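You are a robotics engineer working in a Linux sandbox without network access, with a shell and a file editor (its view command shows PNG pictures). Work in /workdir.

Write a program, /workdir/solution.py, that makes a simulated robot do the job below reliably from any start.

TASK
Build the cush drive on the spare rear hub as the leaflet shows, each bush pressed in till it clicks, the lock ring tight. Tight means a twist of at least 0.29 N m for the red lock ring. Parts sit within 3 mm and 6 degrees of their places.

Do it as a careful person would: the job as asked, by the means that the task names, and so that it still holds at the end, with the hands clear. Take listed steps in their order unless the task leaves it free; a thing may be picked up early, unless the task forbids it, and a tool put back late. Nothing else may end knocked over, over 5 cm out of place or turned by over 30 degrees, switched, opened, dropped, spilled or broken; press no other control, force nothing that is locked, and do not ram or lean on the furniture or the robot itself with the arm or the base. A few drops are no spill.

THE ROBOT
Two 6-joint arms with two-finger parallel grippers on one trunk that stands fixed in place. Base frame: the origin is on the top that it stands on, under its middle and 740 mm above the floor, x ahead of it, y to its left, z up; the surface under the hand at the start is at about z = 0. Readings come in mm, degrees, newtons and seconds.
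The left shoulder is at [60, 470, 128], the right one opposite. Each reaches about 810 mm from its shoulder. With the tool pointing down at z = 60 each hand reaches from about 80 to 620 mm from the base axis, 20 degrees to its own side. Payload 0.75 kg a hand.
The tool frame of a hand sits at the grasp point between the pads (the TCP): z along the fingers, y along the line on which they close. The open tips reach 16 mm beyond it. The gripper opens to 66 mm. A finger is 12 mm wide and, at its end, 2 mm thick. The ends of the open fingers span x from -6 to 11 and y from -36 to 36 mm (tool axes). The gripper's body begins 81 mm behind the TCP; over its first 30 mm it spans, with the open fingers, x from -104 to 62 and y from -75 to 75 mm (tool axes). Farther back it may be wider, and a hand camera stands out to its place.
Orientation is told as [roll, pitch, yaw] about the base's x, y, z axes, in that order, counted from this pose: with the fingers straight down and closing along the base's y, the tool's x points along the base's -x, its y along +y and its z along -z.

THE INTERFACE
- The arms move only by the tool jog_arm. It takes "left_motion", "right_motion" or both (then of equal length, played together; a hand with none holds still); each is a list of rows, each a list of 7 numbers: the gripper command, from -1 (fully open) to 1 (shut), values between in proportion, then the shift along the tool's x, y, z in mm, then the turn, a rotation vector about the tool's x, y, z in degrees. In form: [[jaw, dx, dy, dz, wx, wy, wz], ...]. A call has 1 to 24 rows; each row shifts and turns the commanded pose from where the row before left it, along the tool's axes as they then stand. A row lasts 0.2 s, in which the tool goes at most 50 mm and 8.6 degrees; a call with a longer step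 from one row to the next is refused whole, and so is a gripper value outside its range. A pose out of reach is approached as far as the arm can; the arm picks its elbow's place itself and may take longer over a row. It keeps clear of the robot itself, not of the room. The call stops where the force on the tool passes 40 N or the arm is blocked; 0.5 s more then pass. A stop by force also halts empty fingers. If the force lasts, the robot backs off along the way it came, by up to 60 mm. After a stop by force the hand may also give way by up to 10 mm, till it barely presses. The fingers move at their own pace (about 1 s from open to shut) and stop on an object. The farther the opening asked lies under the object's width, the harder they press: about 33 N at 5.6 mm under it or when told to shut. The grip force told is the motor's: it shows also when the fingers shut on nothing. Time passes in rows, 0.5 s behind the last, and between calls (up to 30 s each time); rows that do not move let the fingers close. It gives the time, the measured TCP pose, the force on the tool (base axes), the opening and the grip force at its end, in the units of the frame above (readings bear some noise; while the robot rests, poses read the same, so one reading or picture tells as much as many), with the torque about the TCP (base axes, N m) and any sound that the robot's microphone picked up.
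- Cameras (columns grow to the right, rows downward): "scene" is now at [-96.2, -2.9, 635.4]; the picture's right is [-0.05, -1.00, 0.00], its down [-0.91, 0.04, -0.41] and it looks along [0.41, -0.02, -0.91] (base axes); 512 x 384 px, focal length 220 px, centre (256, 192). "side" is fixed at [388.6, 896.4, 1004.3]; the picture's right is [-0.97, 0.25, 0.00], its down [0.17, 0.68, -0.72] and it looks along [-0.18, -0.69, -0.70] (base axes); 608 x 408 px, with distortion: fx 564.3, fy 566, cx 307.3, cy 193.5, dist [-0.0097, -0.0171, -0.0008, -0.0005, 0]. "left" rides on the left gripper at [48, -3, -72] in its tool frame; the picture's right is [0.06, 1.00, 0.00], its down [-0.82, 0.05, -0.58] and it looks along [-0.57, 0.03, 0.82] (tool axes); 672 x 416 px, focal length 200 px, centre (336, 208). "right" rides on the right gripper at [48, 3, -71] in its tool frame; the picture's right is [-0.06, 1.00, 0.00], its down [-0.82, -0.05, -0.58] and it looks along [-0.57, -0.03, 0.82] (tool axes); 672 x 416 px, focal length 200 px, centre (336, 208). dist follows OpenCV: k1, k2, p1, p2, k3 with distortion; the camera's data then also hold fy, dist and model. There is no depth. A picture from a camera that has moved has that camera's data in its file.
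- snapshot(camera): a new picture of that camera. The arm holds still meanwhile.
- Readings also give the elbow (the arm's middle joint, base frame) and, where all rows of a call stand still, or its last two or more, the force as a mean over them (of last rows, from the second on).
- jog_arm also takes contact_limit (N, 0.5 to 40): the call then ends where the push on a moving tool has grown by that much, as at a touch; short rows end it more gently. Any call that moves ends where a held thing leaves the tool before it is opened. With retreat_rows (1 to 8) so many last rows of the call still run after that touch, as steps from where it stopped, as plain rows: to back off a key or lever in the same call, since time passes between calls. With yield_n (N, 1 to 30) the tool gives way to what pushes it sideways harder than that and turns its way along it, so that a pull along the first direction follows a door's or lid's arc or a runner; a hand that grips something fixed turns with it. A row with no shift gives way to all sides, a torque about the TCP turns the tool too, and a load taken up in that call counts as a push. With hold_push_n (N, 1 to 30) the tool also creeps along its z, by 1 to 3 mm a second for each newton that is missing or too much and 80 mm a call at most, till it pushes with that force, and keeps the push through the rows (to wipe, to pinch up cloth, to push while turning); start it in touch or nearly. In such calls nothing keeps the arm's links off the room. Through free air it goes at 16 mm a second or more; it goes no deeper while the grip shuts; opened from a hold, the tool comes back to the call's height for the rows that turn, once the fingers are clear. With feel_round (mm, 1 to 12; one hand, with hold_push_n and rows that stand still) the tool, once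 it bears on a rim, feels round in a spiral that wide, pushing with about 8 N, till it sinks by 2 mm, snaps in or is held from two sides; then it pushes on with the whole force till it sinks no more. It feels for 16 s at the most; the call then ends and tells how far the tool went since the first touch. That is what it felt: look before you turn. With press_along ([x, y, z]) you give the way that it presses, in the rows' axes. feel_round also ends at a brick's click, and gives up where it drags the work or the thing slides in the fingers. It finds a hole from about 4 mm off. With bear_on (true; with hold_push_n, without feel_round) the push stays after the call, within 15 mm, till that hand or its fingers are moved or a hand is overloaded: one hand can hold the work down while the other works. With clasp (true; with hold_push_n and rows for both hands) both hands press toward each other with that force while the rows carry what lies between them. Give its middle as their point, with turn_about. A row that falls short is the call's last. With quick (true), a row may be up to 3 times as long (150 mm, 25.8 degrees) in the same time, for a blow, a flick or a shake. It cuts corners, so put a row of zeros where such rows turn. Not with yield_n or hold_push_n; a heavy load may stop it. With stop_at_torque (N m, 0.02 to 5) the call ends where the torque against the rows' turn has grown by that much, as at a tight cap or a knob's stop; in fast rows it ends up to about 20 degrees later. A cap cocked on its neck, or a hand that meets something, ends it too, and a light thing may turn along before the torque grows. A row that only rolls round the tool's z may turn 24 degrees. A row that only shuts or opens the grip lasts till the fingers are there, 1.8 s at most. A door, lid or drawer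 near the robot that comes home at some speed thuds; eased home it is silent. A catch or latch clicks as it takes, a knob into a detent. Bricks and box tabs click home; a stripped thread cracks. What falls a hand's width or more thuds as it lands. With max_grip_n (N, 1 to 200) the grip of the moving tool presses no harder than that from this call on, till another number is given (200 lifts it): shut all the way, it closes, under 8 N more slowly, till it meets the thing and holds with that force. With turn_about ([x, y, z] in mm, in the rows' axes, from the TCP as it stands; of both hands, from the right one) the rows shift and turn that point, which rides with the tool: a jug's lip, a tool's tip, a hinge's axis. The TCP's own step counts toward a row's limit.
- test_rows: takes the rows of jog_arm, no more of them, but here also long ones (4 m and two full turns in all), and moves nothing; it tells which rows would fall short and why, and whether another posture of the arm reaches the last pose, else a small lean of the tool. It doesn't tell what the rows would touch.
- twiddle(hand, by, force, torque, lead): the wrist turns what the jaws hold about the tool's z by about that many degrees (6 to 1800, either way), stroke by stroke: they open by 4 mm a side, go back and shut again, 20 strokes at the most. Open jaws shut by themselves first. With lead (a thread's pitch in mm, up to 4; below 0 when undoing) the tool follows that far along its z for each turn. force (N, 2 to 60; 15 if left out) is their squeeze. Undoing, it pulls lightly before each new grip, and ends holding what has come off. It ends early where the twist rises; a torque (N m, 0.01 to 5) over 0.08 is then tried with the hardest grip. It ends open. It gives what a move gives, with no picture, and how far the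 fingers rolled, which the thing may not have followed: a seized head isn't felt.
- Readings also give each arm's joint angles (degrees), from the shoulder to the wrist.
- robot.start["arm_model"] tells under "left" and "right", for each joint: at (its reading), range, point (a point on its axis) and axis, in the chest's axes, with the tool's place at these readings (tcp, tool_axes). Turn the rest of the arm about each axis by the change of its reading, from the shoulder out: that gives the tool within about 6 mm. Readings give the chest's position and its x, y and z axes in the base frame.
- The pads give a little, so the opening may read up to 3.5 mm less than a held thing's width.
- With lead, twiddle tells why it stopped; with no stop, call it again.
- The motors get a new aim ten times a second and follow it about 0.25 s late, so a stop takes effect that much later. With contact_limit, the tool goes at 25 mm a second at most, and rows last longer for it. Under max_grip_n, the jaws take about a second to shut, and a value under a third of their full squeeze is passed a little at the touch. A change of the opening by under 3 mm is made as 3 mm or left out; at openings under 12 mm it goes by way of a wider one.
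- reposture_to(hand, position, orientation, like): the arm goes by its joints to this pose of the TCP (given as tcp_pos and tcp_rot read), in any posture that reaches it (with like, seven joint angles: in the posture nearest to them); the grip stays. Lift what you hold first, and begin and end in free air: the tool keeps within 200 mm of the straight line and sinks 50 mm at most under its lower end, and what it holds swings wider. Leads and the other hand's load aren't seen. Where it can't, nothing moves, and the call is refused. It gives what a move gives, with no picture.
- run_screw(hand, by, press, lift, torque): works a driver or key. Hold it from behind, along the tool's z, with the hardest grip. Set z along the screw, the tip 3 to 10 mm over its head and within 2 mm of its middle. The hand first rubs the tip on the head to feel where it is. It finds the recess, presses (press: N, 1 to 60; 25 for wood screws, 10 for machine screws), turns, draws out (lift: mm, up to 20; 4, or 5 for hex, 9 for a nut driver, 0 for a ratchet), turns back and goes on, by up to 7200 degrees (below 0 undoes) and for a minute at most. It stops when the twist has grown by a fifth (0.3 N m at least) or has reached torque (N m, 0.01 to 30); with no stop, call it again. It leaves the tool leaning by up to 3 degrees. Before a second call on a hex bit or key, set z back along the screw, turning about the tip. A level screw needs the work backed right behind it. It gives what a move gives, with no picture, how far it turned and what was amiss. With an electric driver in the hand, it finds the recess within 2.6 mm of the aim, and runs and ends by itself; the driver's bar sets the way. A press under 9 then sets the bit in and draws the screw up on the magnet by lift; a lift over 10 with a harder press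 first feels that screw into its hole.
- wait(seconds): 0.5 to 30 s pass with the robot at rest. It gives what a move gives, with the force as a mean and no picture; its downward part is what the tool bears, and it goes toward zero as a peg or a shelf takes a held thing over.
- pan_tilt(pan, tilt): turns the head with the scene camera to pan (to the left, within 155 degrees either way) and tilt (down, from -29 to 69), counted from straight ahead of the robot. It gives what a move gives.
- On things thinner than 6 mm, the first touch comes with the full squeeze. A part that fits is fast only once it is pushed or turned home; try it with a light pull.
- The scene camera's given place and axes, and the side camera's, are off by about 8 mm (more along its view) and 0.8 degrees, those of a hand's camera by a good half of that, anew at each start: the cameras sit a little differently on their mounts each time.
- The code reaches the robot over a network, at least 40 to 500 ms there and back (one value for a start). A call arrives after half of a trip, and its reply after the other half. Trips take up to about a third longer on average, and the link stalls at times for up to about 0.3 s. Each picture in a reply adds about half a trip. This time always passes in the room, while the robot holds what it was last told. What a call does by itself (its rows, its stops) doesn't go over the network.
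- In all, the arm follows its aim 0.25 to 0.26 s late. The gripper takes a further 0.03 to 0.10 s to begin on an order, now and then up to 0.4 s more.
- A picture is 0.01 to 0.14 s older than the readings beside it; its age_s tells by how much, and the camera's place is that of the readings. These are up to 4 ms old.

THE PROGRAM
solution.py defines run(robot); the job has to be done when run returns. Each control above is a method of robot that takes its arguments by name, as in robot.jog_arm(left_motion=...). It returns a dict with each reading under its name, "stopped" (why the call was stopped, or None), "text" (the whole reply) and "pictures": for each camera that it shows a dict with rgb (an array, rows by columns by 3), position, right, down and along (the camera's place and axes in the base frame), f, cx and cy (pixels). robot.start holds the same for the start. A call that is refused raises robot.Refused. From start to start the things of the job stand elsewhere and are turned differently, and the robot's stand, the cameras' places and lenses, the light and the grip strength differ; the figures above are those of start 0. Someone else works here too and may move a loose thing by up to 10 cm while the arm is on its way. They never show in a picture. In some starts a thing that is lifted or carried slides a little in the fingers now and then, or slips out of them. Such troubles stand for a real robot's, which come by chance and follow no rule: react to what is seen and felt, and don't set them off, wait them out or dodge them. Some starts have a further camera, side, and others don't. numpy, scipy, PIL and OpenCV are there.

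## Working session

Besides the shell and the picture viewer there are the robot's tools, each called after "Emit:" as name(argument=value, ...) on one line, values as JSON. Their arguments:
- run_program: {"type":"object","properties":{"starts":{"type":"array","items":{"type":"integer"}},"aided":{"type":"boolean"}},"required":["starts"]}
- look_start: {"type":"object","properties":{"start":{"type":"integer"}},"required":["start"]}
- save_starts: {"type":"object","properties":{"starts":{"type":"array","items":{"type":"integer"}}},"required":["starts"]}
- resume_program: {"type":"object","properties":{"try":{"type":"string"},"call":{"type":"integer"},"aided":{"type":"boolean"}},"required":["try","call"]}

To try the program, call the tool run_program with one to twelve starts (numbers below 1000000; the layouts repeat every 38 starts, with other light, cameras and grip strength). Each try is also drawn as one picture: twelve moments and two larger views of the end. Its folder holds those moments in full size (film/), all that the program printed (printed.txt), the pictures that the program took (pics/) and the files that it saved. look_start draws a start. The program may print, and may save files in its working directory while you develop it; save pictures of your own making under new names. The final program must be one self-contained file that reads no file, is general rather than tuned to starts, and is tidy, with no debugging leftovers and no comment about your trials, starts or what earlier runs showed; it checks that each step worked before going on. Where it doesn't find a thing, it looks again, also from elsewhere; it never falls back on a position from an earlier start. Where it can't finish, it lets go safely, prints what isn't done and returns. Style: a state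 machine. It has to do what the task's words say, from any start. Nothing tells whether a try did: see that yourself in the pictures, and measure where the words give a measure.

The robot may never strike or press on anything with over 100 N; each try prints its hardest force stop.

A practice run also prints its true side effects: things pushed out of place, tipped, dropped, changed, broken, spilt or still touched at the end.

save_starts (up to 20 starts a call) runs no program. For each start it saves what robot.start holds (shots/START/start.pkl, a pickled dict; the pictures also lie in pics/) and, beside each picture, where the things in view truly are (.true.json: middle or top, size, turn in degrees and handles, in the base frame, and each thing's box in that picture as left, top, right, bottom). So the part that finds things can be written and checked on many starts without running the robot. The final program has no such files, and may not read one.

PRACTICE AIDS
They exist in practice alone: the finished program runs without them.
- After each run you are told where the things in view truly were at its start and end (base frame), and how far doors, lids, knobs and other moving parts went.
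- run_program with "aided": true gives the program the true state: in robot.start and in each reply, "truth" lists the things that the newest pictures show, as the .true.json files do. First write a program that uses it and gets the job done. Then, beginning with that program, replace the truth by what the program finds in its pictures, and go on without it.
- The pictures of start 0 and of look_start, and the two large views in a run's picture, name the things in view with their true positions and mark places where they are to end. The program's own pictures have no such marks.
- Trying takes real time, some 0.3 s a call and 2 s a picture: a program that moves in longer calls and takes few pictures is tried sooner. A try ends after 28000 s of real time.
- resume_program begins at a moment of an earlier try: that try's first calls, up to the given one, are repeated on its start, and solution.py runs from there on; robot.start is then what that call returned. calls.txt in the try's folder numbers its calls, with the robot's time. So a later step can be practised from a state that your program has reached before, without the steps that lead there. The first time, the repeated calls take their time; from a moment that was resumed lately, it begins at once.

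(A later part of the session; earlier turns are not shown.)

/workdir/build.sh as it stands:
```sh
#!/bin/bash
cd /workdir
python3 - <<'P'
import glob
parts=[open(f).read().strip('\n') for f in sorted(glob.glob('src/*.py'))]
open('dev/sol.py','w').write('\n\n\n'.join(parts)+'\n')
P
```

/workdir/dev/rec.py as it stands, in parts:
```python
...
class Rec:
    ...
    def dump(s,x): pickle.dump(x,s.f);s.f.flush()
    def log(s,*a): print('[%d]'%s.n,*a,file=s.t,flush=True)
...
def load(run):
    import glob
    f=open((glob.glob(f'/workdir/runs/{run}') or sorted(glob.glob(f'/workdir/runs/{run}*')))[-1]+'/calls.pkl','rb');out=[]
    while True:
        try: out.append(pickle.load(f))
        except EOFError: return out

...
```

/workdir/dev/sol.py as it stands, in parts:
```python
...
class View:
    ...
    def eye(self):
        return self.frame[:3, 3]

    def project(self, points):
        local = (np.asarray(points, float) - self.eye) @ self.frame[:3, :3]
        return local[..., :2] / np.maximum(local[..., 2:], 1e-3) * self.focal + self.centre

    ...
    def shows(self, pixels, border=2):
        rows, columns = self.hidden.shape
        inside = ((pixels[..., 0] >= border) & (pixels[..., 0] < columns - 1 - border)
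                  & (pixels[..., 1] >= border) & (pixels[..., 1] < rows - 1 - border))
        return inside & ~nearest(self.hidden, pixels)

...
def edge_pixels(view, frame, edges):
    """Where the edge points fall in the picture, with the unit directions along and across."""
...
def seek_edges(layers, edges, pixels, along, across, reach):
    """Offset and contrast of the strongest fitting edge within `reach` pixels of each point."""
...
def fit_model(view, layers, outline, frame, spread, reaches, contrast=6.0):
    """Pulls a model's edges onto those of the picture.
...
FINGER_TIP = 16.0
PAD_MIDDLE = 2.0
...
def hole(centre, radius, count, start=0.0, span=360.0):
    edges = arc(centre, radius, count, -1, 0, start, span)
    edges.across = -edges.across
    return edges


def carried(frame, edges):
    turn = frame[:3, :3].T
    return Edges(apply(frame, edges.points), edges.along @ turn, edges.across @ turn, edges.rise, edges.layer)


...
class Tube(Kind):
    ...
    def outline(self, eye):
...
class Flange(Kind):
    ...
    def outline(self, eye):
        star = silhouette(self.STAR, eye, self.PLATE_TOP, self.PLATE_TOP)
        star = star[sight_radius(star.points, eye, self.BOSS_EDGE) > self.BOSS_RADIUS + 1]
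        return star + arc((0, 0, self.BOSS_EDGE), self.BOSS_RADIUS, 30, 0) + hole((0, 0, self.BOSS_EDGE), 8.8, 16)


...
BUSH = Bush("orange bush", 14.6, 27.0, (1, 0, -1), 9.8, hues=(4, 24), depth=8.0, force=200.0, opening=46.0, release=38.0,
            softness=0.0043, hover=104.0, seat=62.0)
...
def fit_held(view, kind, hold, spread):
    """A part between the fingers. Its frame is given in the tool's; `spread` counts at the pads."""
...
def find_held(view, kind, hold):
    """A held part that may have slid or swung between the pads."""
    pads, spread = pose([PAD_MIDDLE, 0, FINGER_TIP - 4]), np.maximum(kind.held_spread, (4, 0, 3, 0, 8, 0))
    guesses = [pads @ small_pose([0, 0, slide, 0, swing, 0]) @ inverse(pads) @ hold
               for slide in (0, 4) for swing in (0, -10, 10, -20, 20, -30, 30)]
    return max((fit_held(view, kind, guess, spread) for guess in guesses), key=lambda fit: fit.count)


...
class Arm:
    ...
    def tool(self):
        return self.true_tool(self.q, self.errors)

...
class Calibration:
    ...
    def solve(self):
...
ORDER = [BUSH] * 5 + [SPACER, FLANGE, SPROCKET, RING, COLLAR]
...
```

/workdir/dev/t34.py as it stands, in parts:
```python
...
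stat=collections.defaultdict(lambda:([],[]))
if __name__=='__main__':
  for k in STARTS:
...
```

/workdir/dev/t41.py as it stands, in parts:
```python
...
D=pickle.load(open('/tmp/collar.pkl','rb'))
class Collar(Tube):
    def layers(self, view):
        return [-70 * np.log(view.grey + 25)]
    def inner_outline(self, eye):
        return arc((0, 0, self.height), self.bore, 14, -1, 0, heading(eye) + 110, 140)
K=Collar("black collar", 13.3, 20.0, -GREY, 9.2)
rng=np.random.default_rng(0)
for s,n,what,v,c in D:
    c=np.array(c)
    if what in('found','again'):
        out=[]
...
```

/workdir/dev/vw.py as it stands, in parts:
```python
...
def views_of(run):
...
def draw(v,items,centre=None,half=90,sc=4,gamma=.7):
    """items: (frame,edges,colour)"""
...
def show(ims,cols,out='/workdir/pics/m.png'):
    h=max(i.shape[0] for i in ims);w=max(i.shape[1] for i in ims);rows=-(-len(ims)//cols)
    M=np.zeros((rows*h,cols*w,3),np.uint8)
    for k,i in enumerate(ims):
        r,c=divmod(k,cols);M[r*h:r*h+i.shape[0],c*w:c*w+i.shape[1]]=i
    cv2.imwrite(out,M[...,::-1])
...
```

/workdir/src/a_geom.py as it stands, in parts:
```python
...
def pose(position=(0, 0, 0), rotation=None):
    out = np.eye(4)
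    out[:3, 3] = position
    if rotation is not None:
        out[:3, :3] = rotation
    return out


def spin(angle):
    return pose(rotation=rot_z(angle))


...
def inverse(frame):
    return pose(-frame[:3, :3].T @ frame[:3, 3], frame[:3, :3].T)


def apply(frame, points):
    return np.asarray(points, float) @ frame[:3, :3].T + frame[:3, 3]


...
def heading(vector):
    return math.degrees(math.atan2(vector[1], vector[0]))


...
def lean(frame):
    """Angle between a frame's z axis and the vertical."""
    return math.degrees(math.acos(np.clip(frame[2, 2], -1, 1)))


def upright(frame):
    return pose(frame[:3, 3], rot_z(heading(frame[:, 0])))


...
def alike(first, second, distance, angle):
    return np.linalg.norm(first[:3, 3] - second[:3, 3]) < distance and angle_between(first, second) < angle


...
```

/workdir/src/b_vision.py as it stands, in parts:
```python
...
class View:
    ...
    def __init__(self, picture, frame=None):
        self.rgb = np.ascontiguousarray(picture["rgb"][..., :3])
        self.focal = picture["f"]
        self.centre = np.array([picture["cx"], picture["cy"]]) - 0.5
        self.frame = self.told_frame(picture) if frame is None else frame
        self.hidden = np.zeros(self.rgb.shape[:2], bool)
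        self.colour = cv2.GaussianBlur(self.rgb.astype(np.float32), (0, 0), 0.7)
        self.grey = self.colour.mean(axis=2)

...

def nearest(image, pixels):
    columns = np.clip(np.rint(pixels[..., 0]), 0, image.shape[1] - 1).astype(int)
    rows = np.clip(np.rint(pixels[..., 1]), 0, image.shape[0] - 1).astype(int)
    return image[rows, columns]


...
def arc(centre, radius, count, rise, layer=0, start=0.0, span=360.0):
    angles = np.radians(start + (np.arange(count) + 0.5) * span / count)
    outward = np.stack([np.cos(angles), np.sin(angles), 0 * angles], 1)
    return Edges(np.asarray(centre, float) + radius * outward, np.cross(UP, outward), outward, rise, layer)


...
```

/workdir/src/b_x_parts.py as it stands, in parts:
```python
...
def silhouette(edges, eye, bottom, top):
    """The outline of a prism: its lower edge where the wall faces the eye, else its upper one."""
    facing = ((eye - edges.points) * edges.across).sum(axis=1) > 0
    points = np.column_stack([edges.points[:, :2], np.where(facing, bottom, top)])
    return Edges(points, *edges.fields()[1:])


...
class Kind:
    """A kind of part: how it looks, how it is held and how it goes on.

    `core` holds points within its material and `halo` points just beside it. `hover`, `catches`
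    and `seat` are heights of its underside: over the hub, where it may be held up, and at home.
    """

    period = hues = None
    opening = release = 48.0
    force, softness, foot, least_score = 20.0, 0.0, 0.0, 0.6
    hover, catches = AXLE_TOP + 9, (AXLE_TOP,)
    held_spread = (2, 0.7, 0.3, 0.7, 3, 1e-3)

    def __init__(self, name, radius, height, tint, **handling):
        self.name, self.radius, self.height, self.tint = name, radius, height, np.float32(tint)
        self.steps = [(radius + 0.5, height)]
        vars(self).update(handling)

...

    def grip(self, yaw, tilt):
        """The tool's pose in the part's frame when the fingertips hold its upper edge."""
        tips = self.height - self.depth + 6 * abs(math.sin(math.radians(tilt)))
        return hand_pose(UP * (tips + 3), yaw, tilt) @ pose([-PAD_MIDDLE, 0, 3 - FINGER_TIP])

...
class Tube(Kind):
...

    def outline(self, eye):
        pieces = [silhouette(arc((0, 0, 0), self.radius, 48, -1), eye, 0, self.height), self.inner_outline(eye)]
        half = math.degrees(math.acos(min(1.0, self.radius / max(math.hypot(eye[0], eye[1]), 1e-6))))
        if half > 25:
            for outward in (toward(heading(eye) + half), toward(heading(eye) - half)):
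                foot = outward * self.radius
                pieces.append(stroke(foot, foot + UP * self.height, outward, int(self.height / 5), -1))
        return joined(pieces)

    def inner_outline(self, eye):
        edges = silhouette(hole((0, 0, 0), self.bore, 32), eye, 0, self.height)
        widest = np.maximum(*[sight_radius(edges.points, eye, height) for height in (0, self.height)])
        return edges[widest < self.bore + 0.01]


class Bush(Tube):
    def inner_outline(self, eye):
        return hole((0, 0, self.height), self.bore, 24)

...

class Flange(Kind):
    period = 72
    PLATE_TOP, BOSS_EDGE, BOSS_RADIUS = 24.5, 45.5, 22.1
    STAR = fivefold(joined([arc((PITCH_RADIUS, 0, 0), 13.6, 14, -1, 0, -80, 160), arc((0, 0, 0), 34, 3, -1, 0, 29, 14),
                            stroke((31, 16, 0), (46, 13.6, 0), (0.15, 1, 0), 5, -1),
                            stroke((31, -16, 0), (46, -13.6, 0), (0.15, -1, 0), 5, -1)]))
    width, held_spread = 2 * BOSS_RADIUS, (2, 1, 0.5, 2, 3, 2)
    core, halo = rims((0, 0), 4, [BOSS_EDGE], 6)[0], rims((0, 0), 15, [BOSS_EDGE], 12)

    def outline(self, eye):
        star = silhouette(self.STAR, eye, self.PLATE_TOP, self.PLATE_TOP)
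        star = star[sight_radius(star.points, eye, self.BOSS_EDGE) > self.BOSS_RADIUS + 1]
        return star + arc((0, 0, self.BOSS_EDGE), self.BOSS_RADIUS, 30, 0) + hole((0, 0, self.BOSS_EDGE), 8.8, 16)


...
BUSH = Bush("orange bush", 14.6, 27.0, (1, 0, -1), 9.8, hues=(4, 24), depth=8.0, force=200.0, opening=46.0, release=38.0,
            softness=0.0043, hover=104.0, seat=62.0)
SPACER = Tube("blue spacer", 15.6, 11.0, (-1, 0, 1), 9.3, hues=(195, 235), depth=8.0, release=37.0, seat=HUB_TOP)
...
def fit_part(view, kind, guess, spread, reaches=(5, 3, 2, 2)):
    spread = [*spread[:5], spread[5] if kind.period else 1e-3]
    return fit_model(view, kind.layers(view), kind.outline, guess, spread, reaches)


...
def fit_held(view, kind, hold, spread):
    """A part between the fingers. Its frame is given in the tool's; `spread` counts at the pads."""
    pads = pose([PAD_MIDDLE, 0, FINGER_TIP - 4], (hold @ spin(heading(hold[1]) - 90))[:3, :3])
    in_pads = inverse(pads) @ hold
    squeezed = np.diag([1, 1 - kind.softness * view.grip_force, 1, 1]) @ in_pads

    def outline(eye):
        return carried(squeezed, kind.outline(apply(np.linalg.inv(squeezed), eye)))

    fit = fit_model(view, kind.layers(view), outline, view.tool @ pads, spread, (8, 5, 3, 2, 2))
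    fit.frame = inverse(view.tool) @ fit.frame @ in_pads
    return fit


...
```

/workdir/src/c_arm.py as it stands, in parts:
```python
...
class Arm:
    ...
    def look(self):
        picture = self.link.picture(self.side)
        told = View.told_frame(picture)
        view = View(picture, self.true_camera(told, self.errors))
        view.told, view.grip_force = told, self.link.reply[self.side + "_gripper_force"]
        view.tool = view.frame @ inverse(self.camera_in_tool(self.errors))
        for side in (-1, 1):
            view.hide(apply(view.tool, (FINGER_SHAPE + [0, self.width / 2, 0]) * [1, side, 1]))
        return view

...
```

```bash
cd /workdir && export OMP_NUM_THREADS=1 && cat > dev/t42.py <<'E'
# collect all in-hand views of run 028 with truth
from vw import *
import re,pickle,sys
D=[]
for s in (2,4,6,8,10,11,12,13,14,15):
    run=f'028_start{s}'
    V,hub,C=views_of(run)
    L=open(f'/workdir/runs/{run}/log.txt').read().split('\n')
    for l in L:
        m=re.match(r'\[(\d+)\] plan (\w+ ?\w* ?\w*) \[',l)
        if m: kind=m.group(2).strip();k=0
        m=re.match(r'\[(\d+)\] held',l)
        if m:
            n=int(m.group(1));v=V[n];v.arm=None
            w={'sprocket':'quick','red lock ring':'lock'}.get(kind,kind.split()[-1])
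            t=sorted([t for t in v.truth if w in t['name']],key=lambda t:np.linalg.norm(t['centre']-v.tool[:3,3]))[0]
            v.colour=v.grey=None
            D.append((s,n,kind,k,v,t));k+=1
pickle.dump(D,open('/tmp/held.pkl','wb'));print(len(D))
E
cat > dev/t43.py <<'E'
from vw import *
import pickle
D=pickle.load(open('/tmp/held.pkl','rb'))
ims=[]
for s,n,kind,k,v,t in D:
    if s==14 and 'bush' in kind and k<2:
        v.colour=cv2.GaussianBlur(v.rgb.astype(np.float32),(0,0),.7)
        h=inverse(v.tool)@upright(v.tool@pose([2,0,35]))
        f=find_held(v,BUSH,h);F=v.tool@f.frame
        print(n,f.share,lean(F),t['tilt'],v.grip_force,v.w)
        ims.append(draw(v,[(F,BUSH.outline(apply(inverse(F),v.eye)))],apply(F,[0,0,13]),half=55,sc=3,gamma=1))
show(ims,4)
E
cd dev && python3 t42.py && python3 t43.py
```

```text
223
71 0.546875 1.7500862991646948 0 0.9 25.2Traceback (most recent call last):
  File "/workdir/dev/t43.py", line 11, in <module>
    ims.append(draw(v,[(F,BUSH.outline(apply(inverse(F),v.eye)))],apply(F,[0,0,13]),half=55,sc=3,gamma=1))
               ~~~~^^^^^^^^^^^^^^^^^^^^^^^^^^^^^^^^^^^^^^^^^^^^^^^^^^^^^^^^^^^^^^^^^^^^^^^^^^^^^^^^^^^^^^
  File "/workdir/dev/vw.py", line 27, in draw
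    for T,e,col in items:
        ^^^^^^^
ValueError: not enough values to unpack (expected 3, got 2)
```

View /workdir/pics/m.png

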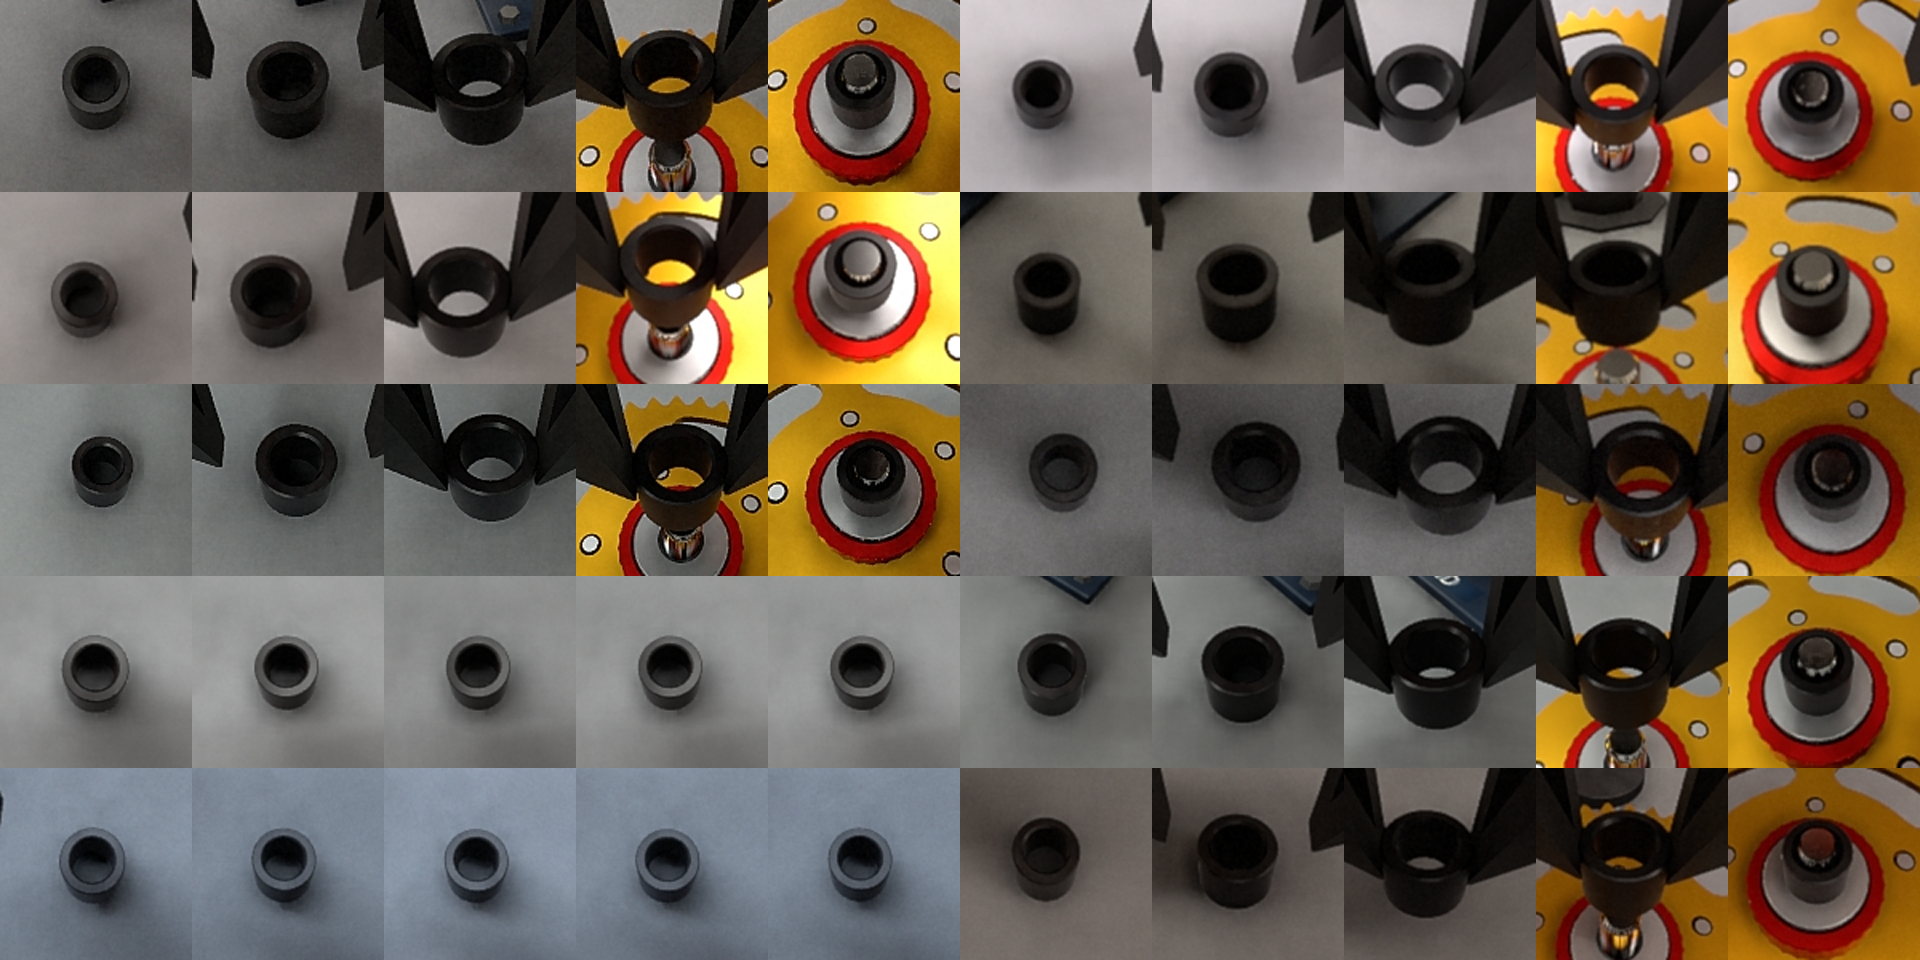

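```bash
cd /workdir/dev && export OMP_NUM_THREADS=1 && sed -i 's/v.eye)))\]/v.eye)),(0,255,0))]/' t43.py && python3 t43.py && cat > t44.py <<'E'
from vw import *
for run,rng in (('028_start14',range(67,82)),('028_start8',range(82,96)),('027_start1',range(286,292))):
    C=load(run);n=0
    for name,kw,r in C[1:]:
        if name=='cal': continue
        n+=1
        if n in rng and name!='snapshot':
            s='left' if 'left_motion' in kw else 'right'
            print(run,n,len(kw[s+'_motion']),r['clock'],r[s+'_gripper_width'],r[s+'_gripper_force'],r[s+'_tcp_pos'])
E
python3 t44.py
```

```text
71 0.546875 1.7500862991646948 0 0.9 25.2
75 0.8181818181818182 2.012895271456964 1 33.1 23.4
99 0.8461538461538461 0.4811291400167487 0 32.9 24.9
103 0.746268656716418 0.43747870571951414 0 33.3 24.9
127 0.6865671641791045 0.5046483643718859 0 33.0 24.3
131 0.8955223880597015 0.30475017783196173 2 32.8 24.3
157 0.676923076923077 0.27628638518716414 0 33.1 23.4
161 0.9076923076923077 0.9363558173217522 0 33.5 23.4
185 0.7142857142857143 0.3498464936761117 0 32.9 23.4
191 0.8253968253968254 0.9688831197302652 0 33.3 23.4
214 0.7 0.4211205548721192 0 32.9 25.2
218 0.6323529411764706 0.19359991952119346 1 32.9 25.2
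028_start14 67 1 112.6 45.9 0.0 [184.2, 213.4, 44.8]
028_start14 68 1 113.7 45.9 0.0 [183.4, 213.1, 39.5]
028_start14 69 2 115.3 23.4 33.3 [183.5, 213.1, 39.3]
028_start14 70 1 116.4 25.2 0.9 [183.3, 212.8, 63.7]
028_start14 72 3 118.6 23.4 33.0 [184.2, 214.6, 144.2]
028_start14 73 8 121.1 23.4 33.3 [253.6, -21.8, 141.8]
028_start14 74 1 122.1 23.4 33.1 [254.1, -23.6, 146.6]
028_start14 76 1 123.9 23.4 33.1 [253.8, -21.6, 136.4]
028_start14 77 1 125.0 23.4 33.3 [253.5, -22.5, 125.1]
028_start14 78 1 126.0 23.4 32.7 [253.0, -21.8, 120.0]
028_start14 79 3 128.9 26.7 33.1 [252.1, -22.6, 103.2]
028_start14 80 2 130.2 26.7 33.4 [252.1, -22.6, 103.2]
028_start14 81 2 131.6 37.8 0.0 [252.1, -22.6, 103.2]
028_start8 82 1 105.1 46.0 0.0 [432.5, 192.4, 31.9]
028_start8 83 2 106.3 22.9 33.1 [433.2, 193.1, 31.4]
028_start8 84 1 107.1 22.9 32.6 [432.6, 193.4, 57.9]
028_start8 86 3 108.6 22.9 32.8 [433.6, 193.1, 137.5]
028_start8 87 5 110.2 22.9 32.8 [320.4, 300.6, 139.1]
028_start8 88 1 111.0 22.9 33.7 [319.0, 307.3, 136.2]
028_start8 89 8 113.3 22.9 33.0 [232.6, 94.2, 131.5]
028_start8 90 1 114.1 22.9 33.0 [236.4, 89.0, 136.7]
028_start8 92 2 115.3 22.9 33.0 [234.9, 88.3, 133.5]
028_start8 93 1 116.1 22.9 32.6 [233.3, 89.4, 124.0]
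028_start8 94 1 116.9 22.9 33.7 [233.2, 90.8, 116.7]
028_start8 95 3 126.5 26.7 32.2 [233.1, 90.6, 99.6]
027_start1 286 1 422.6 62.0 0.0 [437.4, -41.5, 53.5]
027_start1 287 2 424.2 43.3 30.2 [437.3, -41.3, 52.3]
027_start1 288 2 425.4 43.3 30.8 [436.2, -42.6, 72.5]
027_start1 290 5 427.8 0.0 21.6 [435.5, -43.6, 174.4]
027_start1 291 2 428.9 0.0 21.2 [435.5, -43.6, 174.4]
```

View /workdir/pics/m.png

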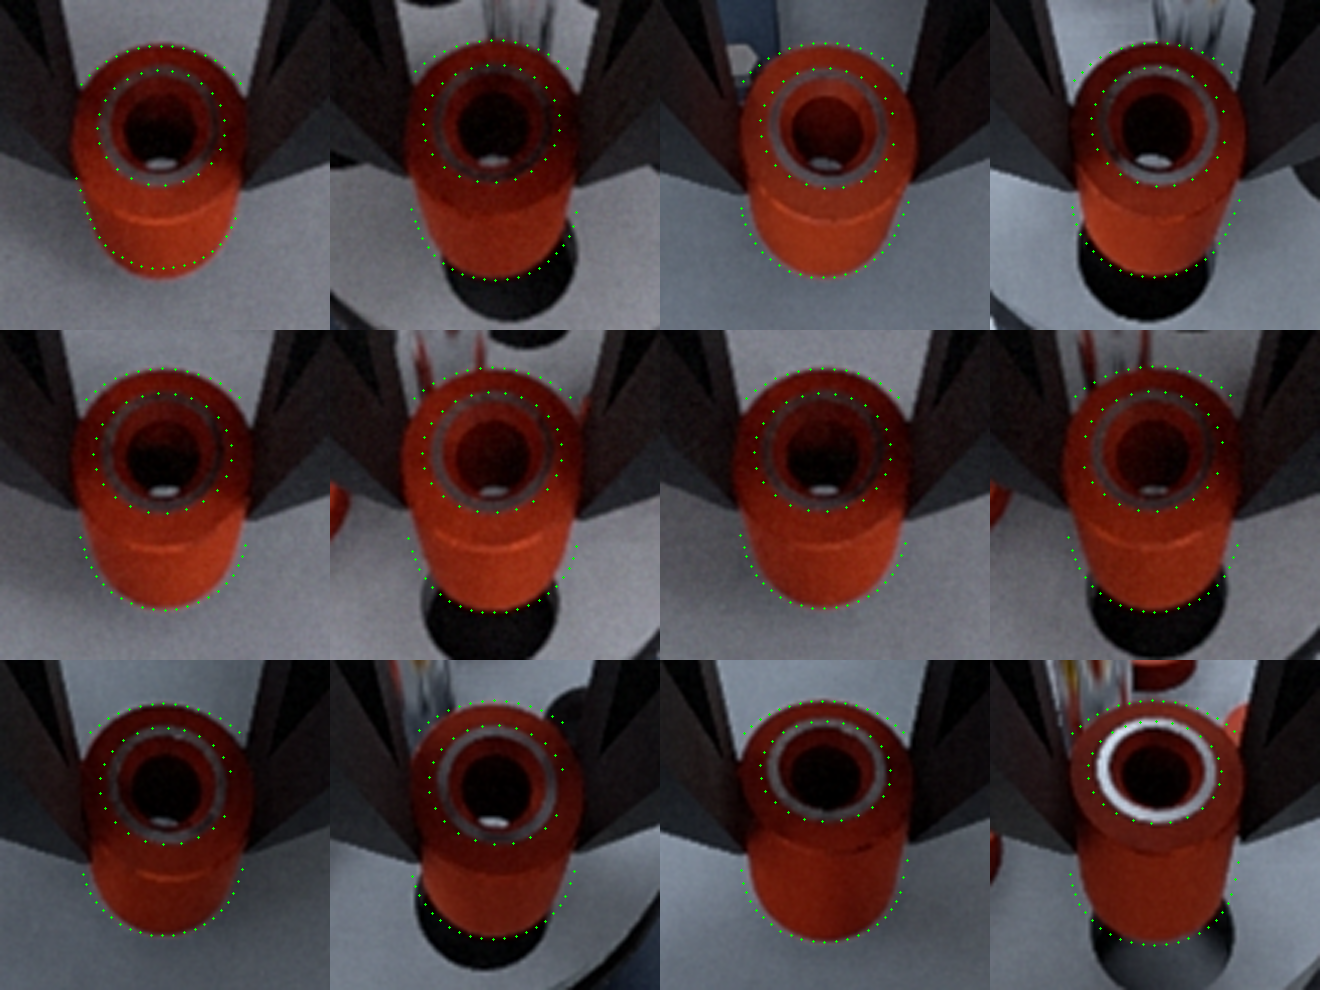

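```bash
cd /workdir/dev && export OMP_NUM_THREADS=1 && cat > t45.py <<'E'
from vw import *
import pickle
D=pickle.load(open('/tmp/held.pkl','rb'))
def prep(v,wb):
    c=cv2.GaussianBlur(v.rgb.astype(np.float32),(0,0),.7)
    if wb:
        p=c[::6,::6].reshape(-1,3);p=p[(p.min(1)>.65*p.max(1))&(p.max(1)>45)&(p.max(1)<245)]
        g=np.median(p/p.mean(1,keepdims=True),0);c=c/g
    v.colour=c;v.grey=c.mean(2)
def fh(view,kind,hold,spread,S,reaches=(3,2,2),contrast=6):
    pads = pose([PAD_MIDDLE, 0, FINGER_TIP - 4], (hold @ spin(heading(hold[1]) - 90))[:3, :3])
    in_pads = inverse(pads) @ hold
    squeezed = np.diag([*S,1]) @ in_pads
    fit = fit_model(view, view.L, lambda eye:carried(squeezed, kind.outline(apply(np.linalg.inv(squeezed), eye))), view.tool @ pads, spread, reaches,contrast)
    fit.frame = inverse(view.tool) @ fit.frame @ in_pads
    return fit
if __name__=='__main__':
  R=[]
  for s,n,kind,k,v,t in D:
    if 'bush' in kind and k==0:
        prep(v,1);v.L=BUSH.layers(v)
        h=inverse(v.tool)@upright(v.tool@pose([2,0,12]))@pose([0,0,-23])
        h=fit_held(v,BUSH,h,(3,1,3,.3,.3,1e-3)).frame
        F=v.tool@h
        # linear fit of scales
        pads = pose([PAD_MIDDLE, 0, FINGER_TIP - 4], (h @ spin(heading(h[1]) - 90))[:3, :3]);ip=inverse(pads)@h
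        x=np.array([0,0,0,1,.86,1.,1,1])
        def model(x):
            sq=pose(x[:3])@np.diag([*x[3:6],1])@ip
            e=BUSH.outline(apply(np.linalg.inv(v.tool@pads@sq0),v.eye));e.points[48:72,:2]*=x[6];e.points[e.points[:,2]<1,:2]*=x[7]
            return carried(sq,e)
        for it in range(4):
            sq0=pose(x[:3])@np.diag([*x[3:6],1])@ip
            e=model(x);px,al,ac=edge_pixels(v,v.tool@pads,e);o,st=seek_edges(v.L,e,px,al,ac,3);ok=v.shows(px)&(st>10)
            J=np.stack([((v.project(apply(v.tool@pads,model(x+1e-3*u).points))-px)*ac).sum(1)/1e-3 for u in np.eye(8)],1)
            w=ok/(1+(o/(2 if it<2 else .7))**2)
            P=np.diag([1e-3,1e-3,1e-3,1,1,1e6,1,1])
            x=x+np.linalg.solve(J.T@(J*w[:,None])+P,J.T@(w*o))
        R.append([s,v.side=='left',v.w,v.grip_force,x[2],*x[3:],np.std(o[ok])])
  R=np.array(R);np.set_printoptions(precision=2,suppress=True,linewidth=150)
  print(R[::3]);print(np.median(R,0).round(3).tolist(),R.std(0))
E
python3 t45.py
```

```text
[[ 2.    1.   24.5  32.9   4.13  0.92  0.81  1.    1.03  1.02  0.28]
 [ 2.    1.   24.5  33.    4.78  0.94  0.81  1.    1.03  1.    0.22]
 [ 4.    1.   23.5  33.    2.55  0.93  0.84  1.    1.04  1.04  0.3 ]
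 [ 4.    0.   23.5  32.7  -3.59  1.02  0.9   1.    1.06  1.03  0.19]
 [ 6.    1.   23.6  30.6   2.39  0.94  0.85  1.    1.03  1.03  0.29]
 [ 6.    0.   24.8  31.    2.17  0.95  0.85  1.    1.04  1.02  0.24]
 [ 8.    1.   24.1  33.    1.4   0.96  0.84  1.    1.03  1.02  0.26]
 [ 8.    1.   22.9  33.7   2.02  0.95  0.83  1.    1.02  1.02  0.21]
 [10.    1.   24.8  29.9   4.07  0.93  0.82  1.    1.05  1.02  0.29]
 [10.    0.   24.5  30.2  -0.19  0.99  0.86  1.    1.05  1.04  0.27]
 [11.    1.   25.   28.8   0.08  0.98  0.88  1.    1.02  1.02  0.28]
 [11.    0.   25.2  28.9   3.96  0.93  0.83  1.    1.08  1.    0.16]
 [12.    1.   23.8  33.    4.92  0.92  0.8   1.    1.04  1.01  0.22]
 [12.    0.   24.2  33.3   1.56  0.96  0.83  1.    1.04  1.03  0.25]
 [13.    1.   25.   27.3   3.56  0.94  0.84  1.    1.02  1.01  0.22]
 [13.    1.   25.   26.5   1.56  0.97  0.86  1.    1.02  1.02  0.31]
 [14.    0.   24.9  32.9  -0.45  0.98  0.87  1.    1.02  1.02  0.31]
 [14.    0.   23.4  32.9  -0.88  0.96  0.87  1.    1.05  1.06  0.46]
 [15.    1.   24.2  32.6   3.14  0.93  0.83  1.    1.04  1.03  0.27]
 [15.    0.   24.4  32.3   1.73  0.96  0.83  1.    1.03  1.03  0.26]]
[11.0, 1.0, 24.3, 32.3, 2.069, 0.945, 0.846, 1.0, 1.033, 1.028, 0.27] [4.12 0.46 0.85 4.45 1.87 0.03 0.02 0.   0.02 0.01 0.06]
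```

```bash
cd /workdir && export OMP_NUM_THREADS=1 && python3 - <<'E'
import re
p='src/b_vision.py';s=open(p).read()
s=s.replace("""        self.colour = cv2.GaussianBlur(self.rgb.astype(np.float32), (0, 0), 0.7)
        self.grey""","""        self.colour = without_cast(cv2.GaussianBlur(self.rgb.astype(np.float32), (0, 0), 0.7))
        self.grey""")
s=s.replace("""def nearest(image""",'''def without_cast(colour):
    """The picture with its greyish things made grey."""
    some = colour[::6, ::6].reshape(-1, 3)
    low, high = some.min(axis=1), some.max(axis=1)
    greys = some[(low > 0.65 * high) & (high > 45) & (high < 245)]
    return colour / np.median(greys / greys.mean(axis=1, keepdims=True), axis=0) if len(greys) > 100 else colour


def nearest(image''')
open(p,'w').write(s)
p='src/b_x_parts.py';s=open(p).read()
s=s.replace("force, softness, foot, least_score = 20.0, 0.0, 0.0, 0.6","force, squash, foot, least_score, contrast = 20.0, 1.0, 0.0, 0.6, 6.0")
s=s.replace("""    def grip(self, yaw, tilt):""","""    def lifted_outline(self, eye):
        return self.outline(eye)

    def grip(self, yaw, tilt):""")
s=s.replace("""    def outline(self, eye):
        pieces = [silhouette(arc((0, 0, 0), self.radius, 48, -1), eye, 0, self.height), self.inner_outline(eye)]
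""","""    def outline(self, eye):
        return self.outer_outline(eye) + self.inner_outline(eye)

    def outer_outline(self, eye):
        pieces = [silhouette(arc((0, 0, 0), self.radius, 48, -1), eye, 0, self.height)]
""")
s=s.replace("""class Flange(Kind):""",'''class Collar(Tube):
    def outline(self, eye):
        """While it stands, its bore is darker than its end."""
        return self.outer_outline(eye) + arc((0, 0, self.height), self.bore, 14, -1, 0, heading(eye) + 110, 140)

    def lifted_outline(self, eye):
        return super().outline(eye)


class Flange(Kind):''')
s=s.replace("softness=0.0043, hover","squash=0.865, contrast=12.0, hover")
s=s.replace("guess, spread, reaches)\n","guess, spread, reaches, kind.contrast)\n")
s=s.replace("np.diag([1, 1 - kind.softness * view.grip_force, 1, 1])","np.diag([1, kind.squash, 1, 1])")
s=s.replace("carried(squeezed, kind.outline(","carried(squeezed, kind.lifted_outline(")
s=s.replace("spread, (8, 5, 3, 2, 2))","spread, (8, 5, 3, 2, 2), kind.contrast)")
open(p,'w').write(s)
p='src/c_arm.py';s=open(p).read()
s=s.replace("""        view.told, view.grip_force = told, self.link.reply[self.side + "_gripper_force"]
        view.tool = view.frame""","""        view.told, view.tool = told, view.frame""")
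open(p,'w').write(s)
E
./build.sh; cd dev; cat > t46.py <<'E'
from vw import *
import pickle
D=pickle.load(open('/tmp/held.pkl','rb'))
K={k.name:k for k in ORDER}
np.set_printoptions(precision=1,suppress=True)
S={}
for s,n,kind,k,v,t in D:
    v.colour=without_cast(cv2.GaussianBlur(v.rgb.astype(np.float32),(0,0),.7));v.grey=v.colour.mean(2)
    kd=K[kind]
    if kd.period: continue
    if k==0:
        h=inverse(v.tool)@upright(v.tool@pose([2,0,12]))@pose([0,0,-(kd.height-kd.depth+4)])
        h=fit_held(v,kd,h,(3,1,3,.3,.3,1e-3)).frame
    fit=fit_held(v,kd,h,kd.held_spread);free=find_held(v,kd,h)
    S.setdefault((kind,min(k,2)),[]).append(fit.share)
    slid=free.count > 1.2 * fit.count + 3 and not alike(free.frame, fit.frame, 2, 4)
    if slid or not alike(fit.frame,h,1,2.5): 
        g=(free if slid else fit)
        print(s,n,kind,k,'SLID'*slid,fit.count,free.count,g.frame[:3,3]-h[:3,3],'lean %.1f'%lean(v.tool@g.frame),'true',t['tilt'])
        h=g.frame
    elif k==0: h=fit.frame
for k,v in S.items(): print(k,np.percentile(np.array(v)*100,[0,10,50]))
E
python3 t46.py
```

```text
4 95 orange bush 2 SLID 35 59 [-4.9 -0.1 -4.7] lean 18.7 true 21
4 134 orange bush 2 SLID 30 42 [  8.6  -0.3 -11.8] lean 6.3 true 5
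4 323 orange bush 1 SLID 42 55 [ 1.8  0.1 -0.1] lean 10.3 true 1
6 274 blue spacer 0 SLID 34 55 [-6.7 -0.6  2. ] lean 1.7 true 0
8 91 orange bush 1 SLID 27 64 [ 2.8 -0.1  5.4] lean 6.7 true 6
10 174 orange bush 2  42 51 [6.8 0.5 0.5] lean 20.3 true 21
11 173 orange bush 2  30 38 [-0.9 -1.5 -0.2] lean 0.6 true 1
12 81 orange bush 1  51 51 [ 1.  -0.2 -0.3] lean 2.2 true 0
13 108 orange bush 2  43 64 [-4.5 -0.1 -1. ] lean 13.7 true 17
13 202 orange bush 2 SLID 35 57 [-3.8 -0.2 -3.3] lean 13.6 true 19
14 137 orange bush 2  31 34 [-4.   1.9 -0.3] lean 5.5 true 9
14 191 orange bush 1 SLID 34 56 [ 1.2  0.1 -2.7] lean 1.0 true 0
15 164 orange bush 2 SLID 29 44 [ 9.3  0.2 -5.5] lean 28.7 true 15
('orange bush', 0) [66.7 71.5 84.4]
('orange bush', 1) [42.9 65.7 82.8]
('blue spacer', 0) [53.1 68.3 84.3]
('blue spacer', 1) [61.7 67.6 72.2]
('red lock ring', 0) [47.9 53.  62.3]
('red lock ring', 1) [47.9 51.  53.6]
('black collar', 0) [82.5 84.  88. ]
('black collar', 1) [65.4 66.3 81.4]
('orange bush', 2) [40.3 40.9 52.2]
```

```bash
cd /workdir/dev && export OMP_NUM_THREADS=1 && cat > t47.py <<'E'
from vw import *
import pickle
D=pickle.load(open('/tmp/held.pkl','rb'))
ims=[]
for i,(s,n,kind,k,v,t) in enumerate(D):
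    if (s,n) in((4,323),(14,191),(14,218)):
      for s,n,kind,k,v,t in D[i-1:i+1]:
        v.colour=without_cast(cv2.GaussianBlur(v.rgb.astype(np.float32),(0,0),.7));kd=BUSH
        if k==0:
            h=inverse(v.tool)@upright(v.tool@pose([2,0,12]))@pose([0,0,-(kd.height-kd.depth+4)])
            h=fit_held(v,kd,h,(3,1,3,.3,.3,1e-3)).frame
        f=find_held(v,BUSH,h);it=[]
        for hh,c in((h,(0,255,0)),(f.frame,(0,0,255))):
            F=v.tool@np.diag([1,.865,1,1])@hh
            it.append((F,BUSH.outline(apply(np.linalg.inv(F),v.eye)),c))
        ims.append(draw(v,it,apply(F,[0,0,13]),half=50,sc=4,gamma=1))
show(ims[::2]+ims[1::2],3)
E
python3 t47.py
```

```text
(no output)
```

View /workdir/pics/m.png

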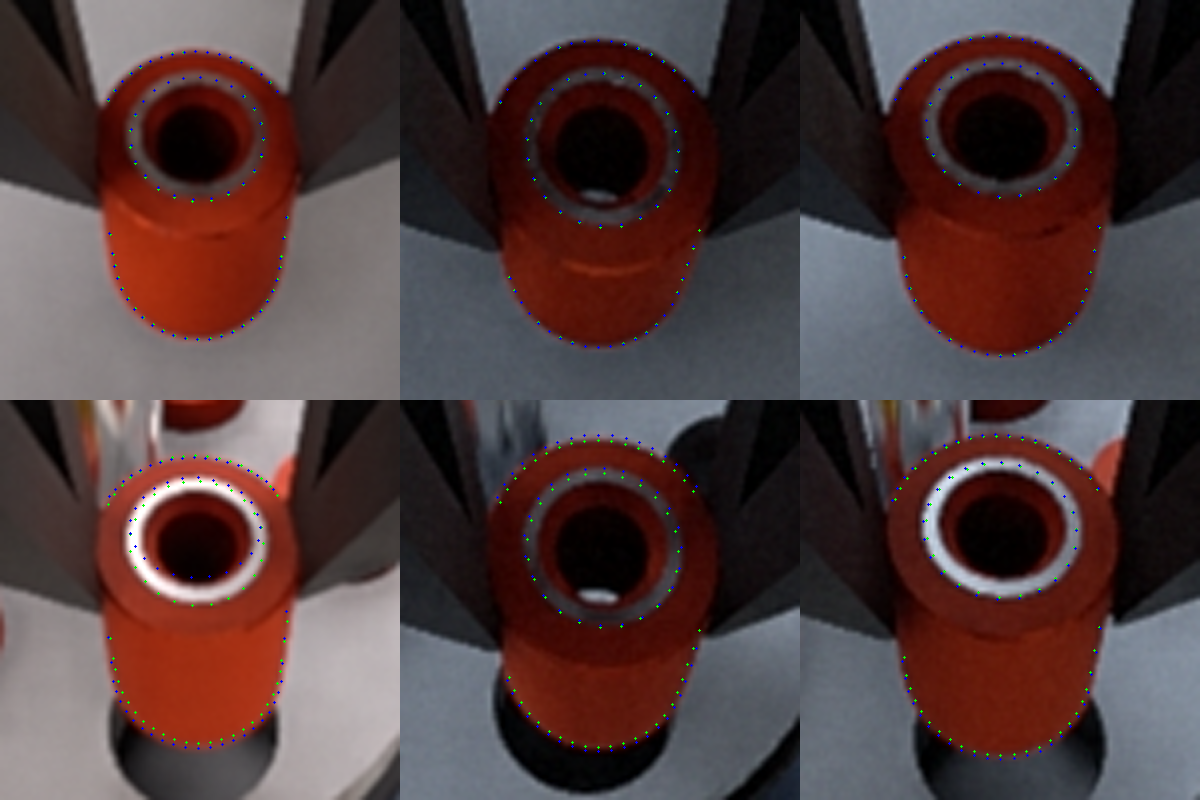

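```bash
cd /workdir/dev && export OMP_NUM_THREADS=1 && cat > t48.py <<'E'
from vw import *
import pickle
D=pickle.load(open('/tmp/held.pkl','rb'))
np.set_printoptions(precision=2,suppress=True,linewidth=150)
R=[]
for s,n,kind,k,v,t in D:
    if 'bush' in kind and k==0:
        v.colour=without_cast(cv2.GaussianBlur(v.rgb.astype(np.float32),(0,0),.7));v.L=BUSH.layers(v)
        h=inverse(v.tool)@upright(v.tool@pose([2,0,12]))@pose([0,0,-23])
        h=fit_held(v,BUSH,h,(3,1,3,.01,.01,1e-3)).frame
        pads = pose([PAD_MIDDLE, 0, FINGER_TIP - 4], (h @ spin(heading(h[1]) - 90))[:3, :3]);ip=inverse(pads)@h
        x=np.array([0,0,0,.865,14.6,14.6,9.8,7.8,27.])
        eye=apply(np.linalg.inv(v.tool@pads@np.diag([1,.865,1,1])@ip),v.eye)
        def model(x):
            e=BUSH.outer_outline(eye);z=e.points[:,2:]/27;e.points[:,:2]*=(x[4]*z+x[5]*(1-z))/14.6
            e=e+hole((0,0,x[8]),x[6],24)+arc((0,0,x[8]),x[7],16,-1)
            return carried(pose(x[:3])@np.diag([1,x[3],1,1])@ip,e)
        for it in range(4):
            e=model(x);px,al,ac=edge_pixels(v,v.tool@pads,e);o,st=seek_edges(v.L,e,px,al,ac,3);ok=v.shows(px)&(st>10)
            J=np.stack([((v.project(apply(v.tool@pads,model(x+1e-3*u).points))-px)*ac).sum(1)/1e-3 for u in np.eye(9)],1)
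            w=ok/(1+(o/(2 if it<2 else .7))**2)
            P=np.diag([1e-3,1e-3,1e-3,1,.01,1e6,.01,.01,.01])
            x=x+np.linalg.solve(J.T@(J*w[:,None])+P,J.T@(w*o))
        R.append([*x[2:],np.std(o[ok]),ok[-16:].mean()])
R=np.array(R)
print(np.median(R,0).round(3).tolist(),R.std(0))
E
python3 t48.py
```

```text
[0.186, 0.881, 14.332, 14.6, 9.855, 8.013, 27.446, 0.19, 0.938] [0.68 0.01 0.26 0.   0.13 0.13 0.37 0.05 0.1 ]
```

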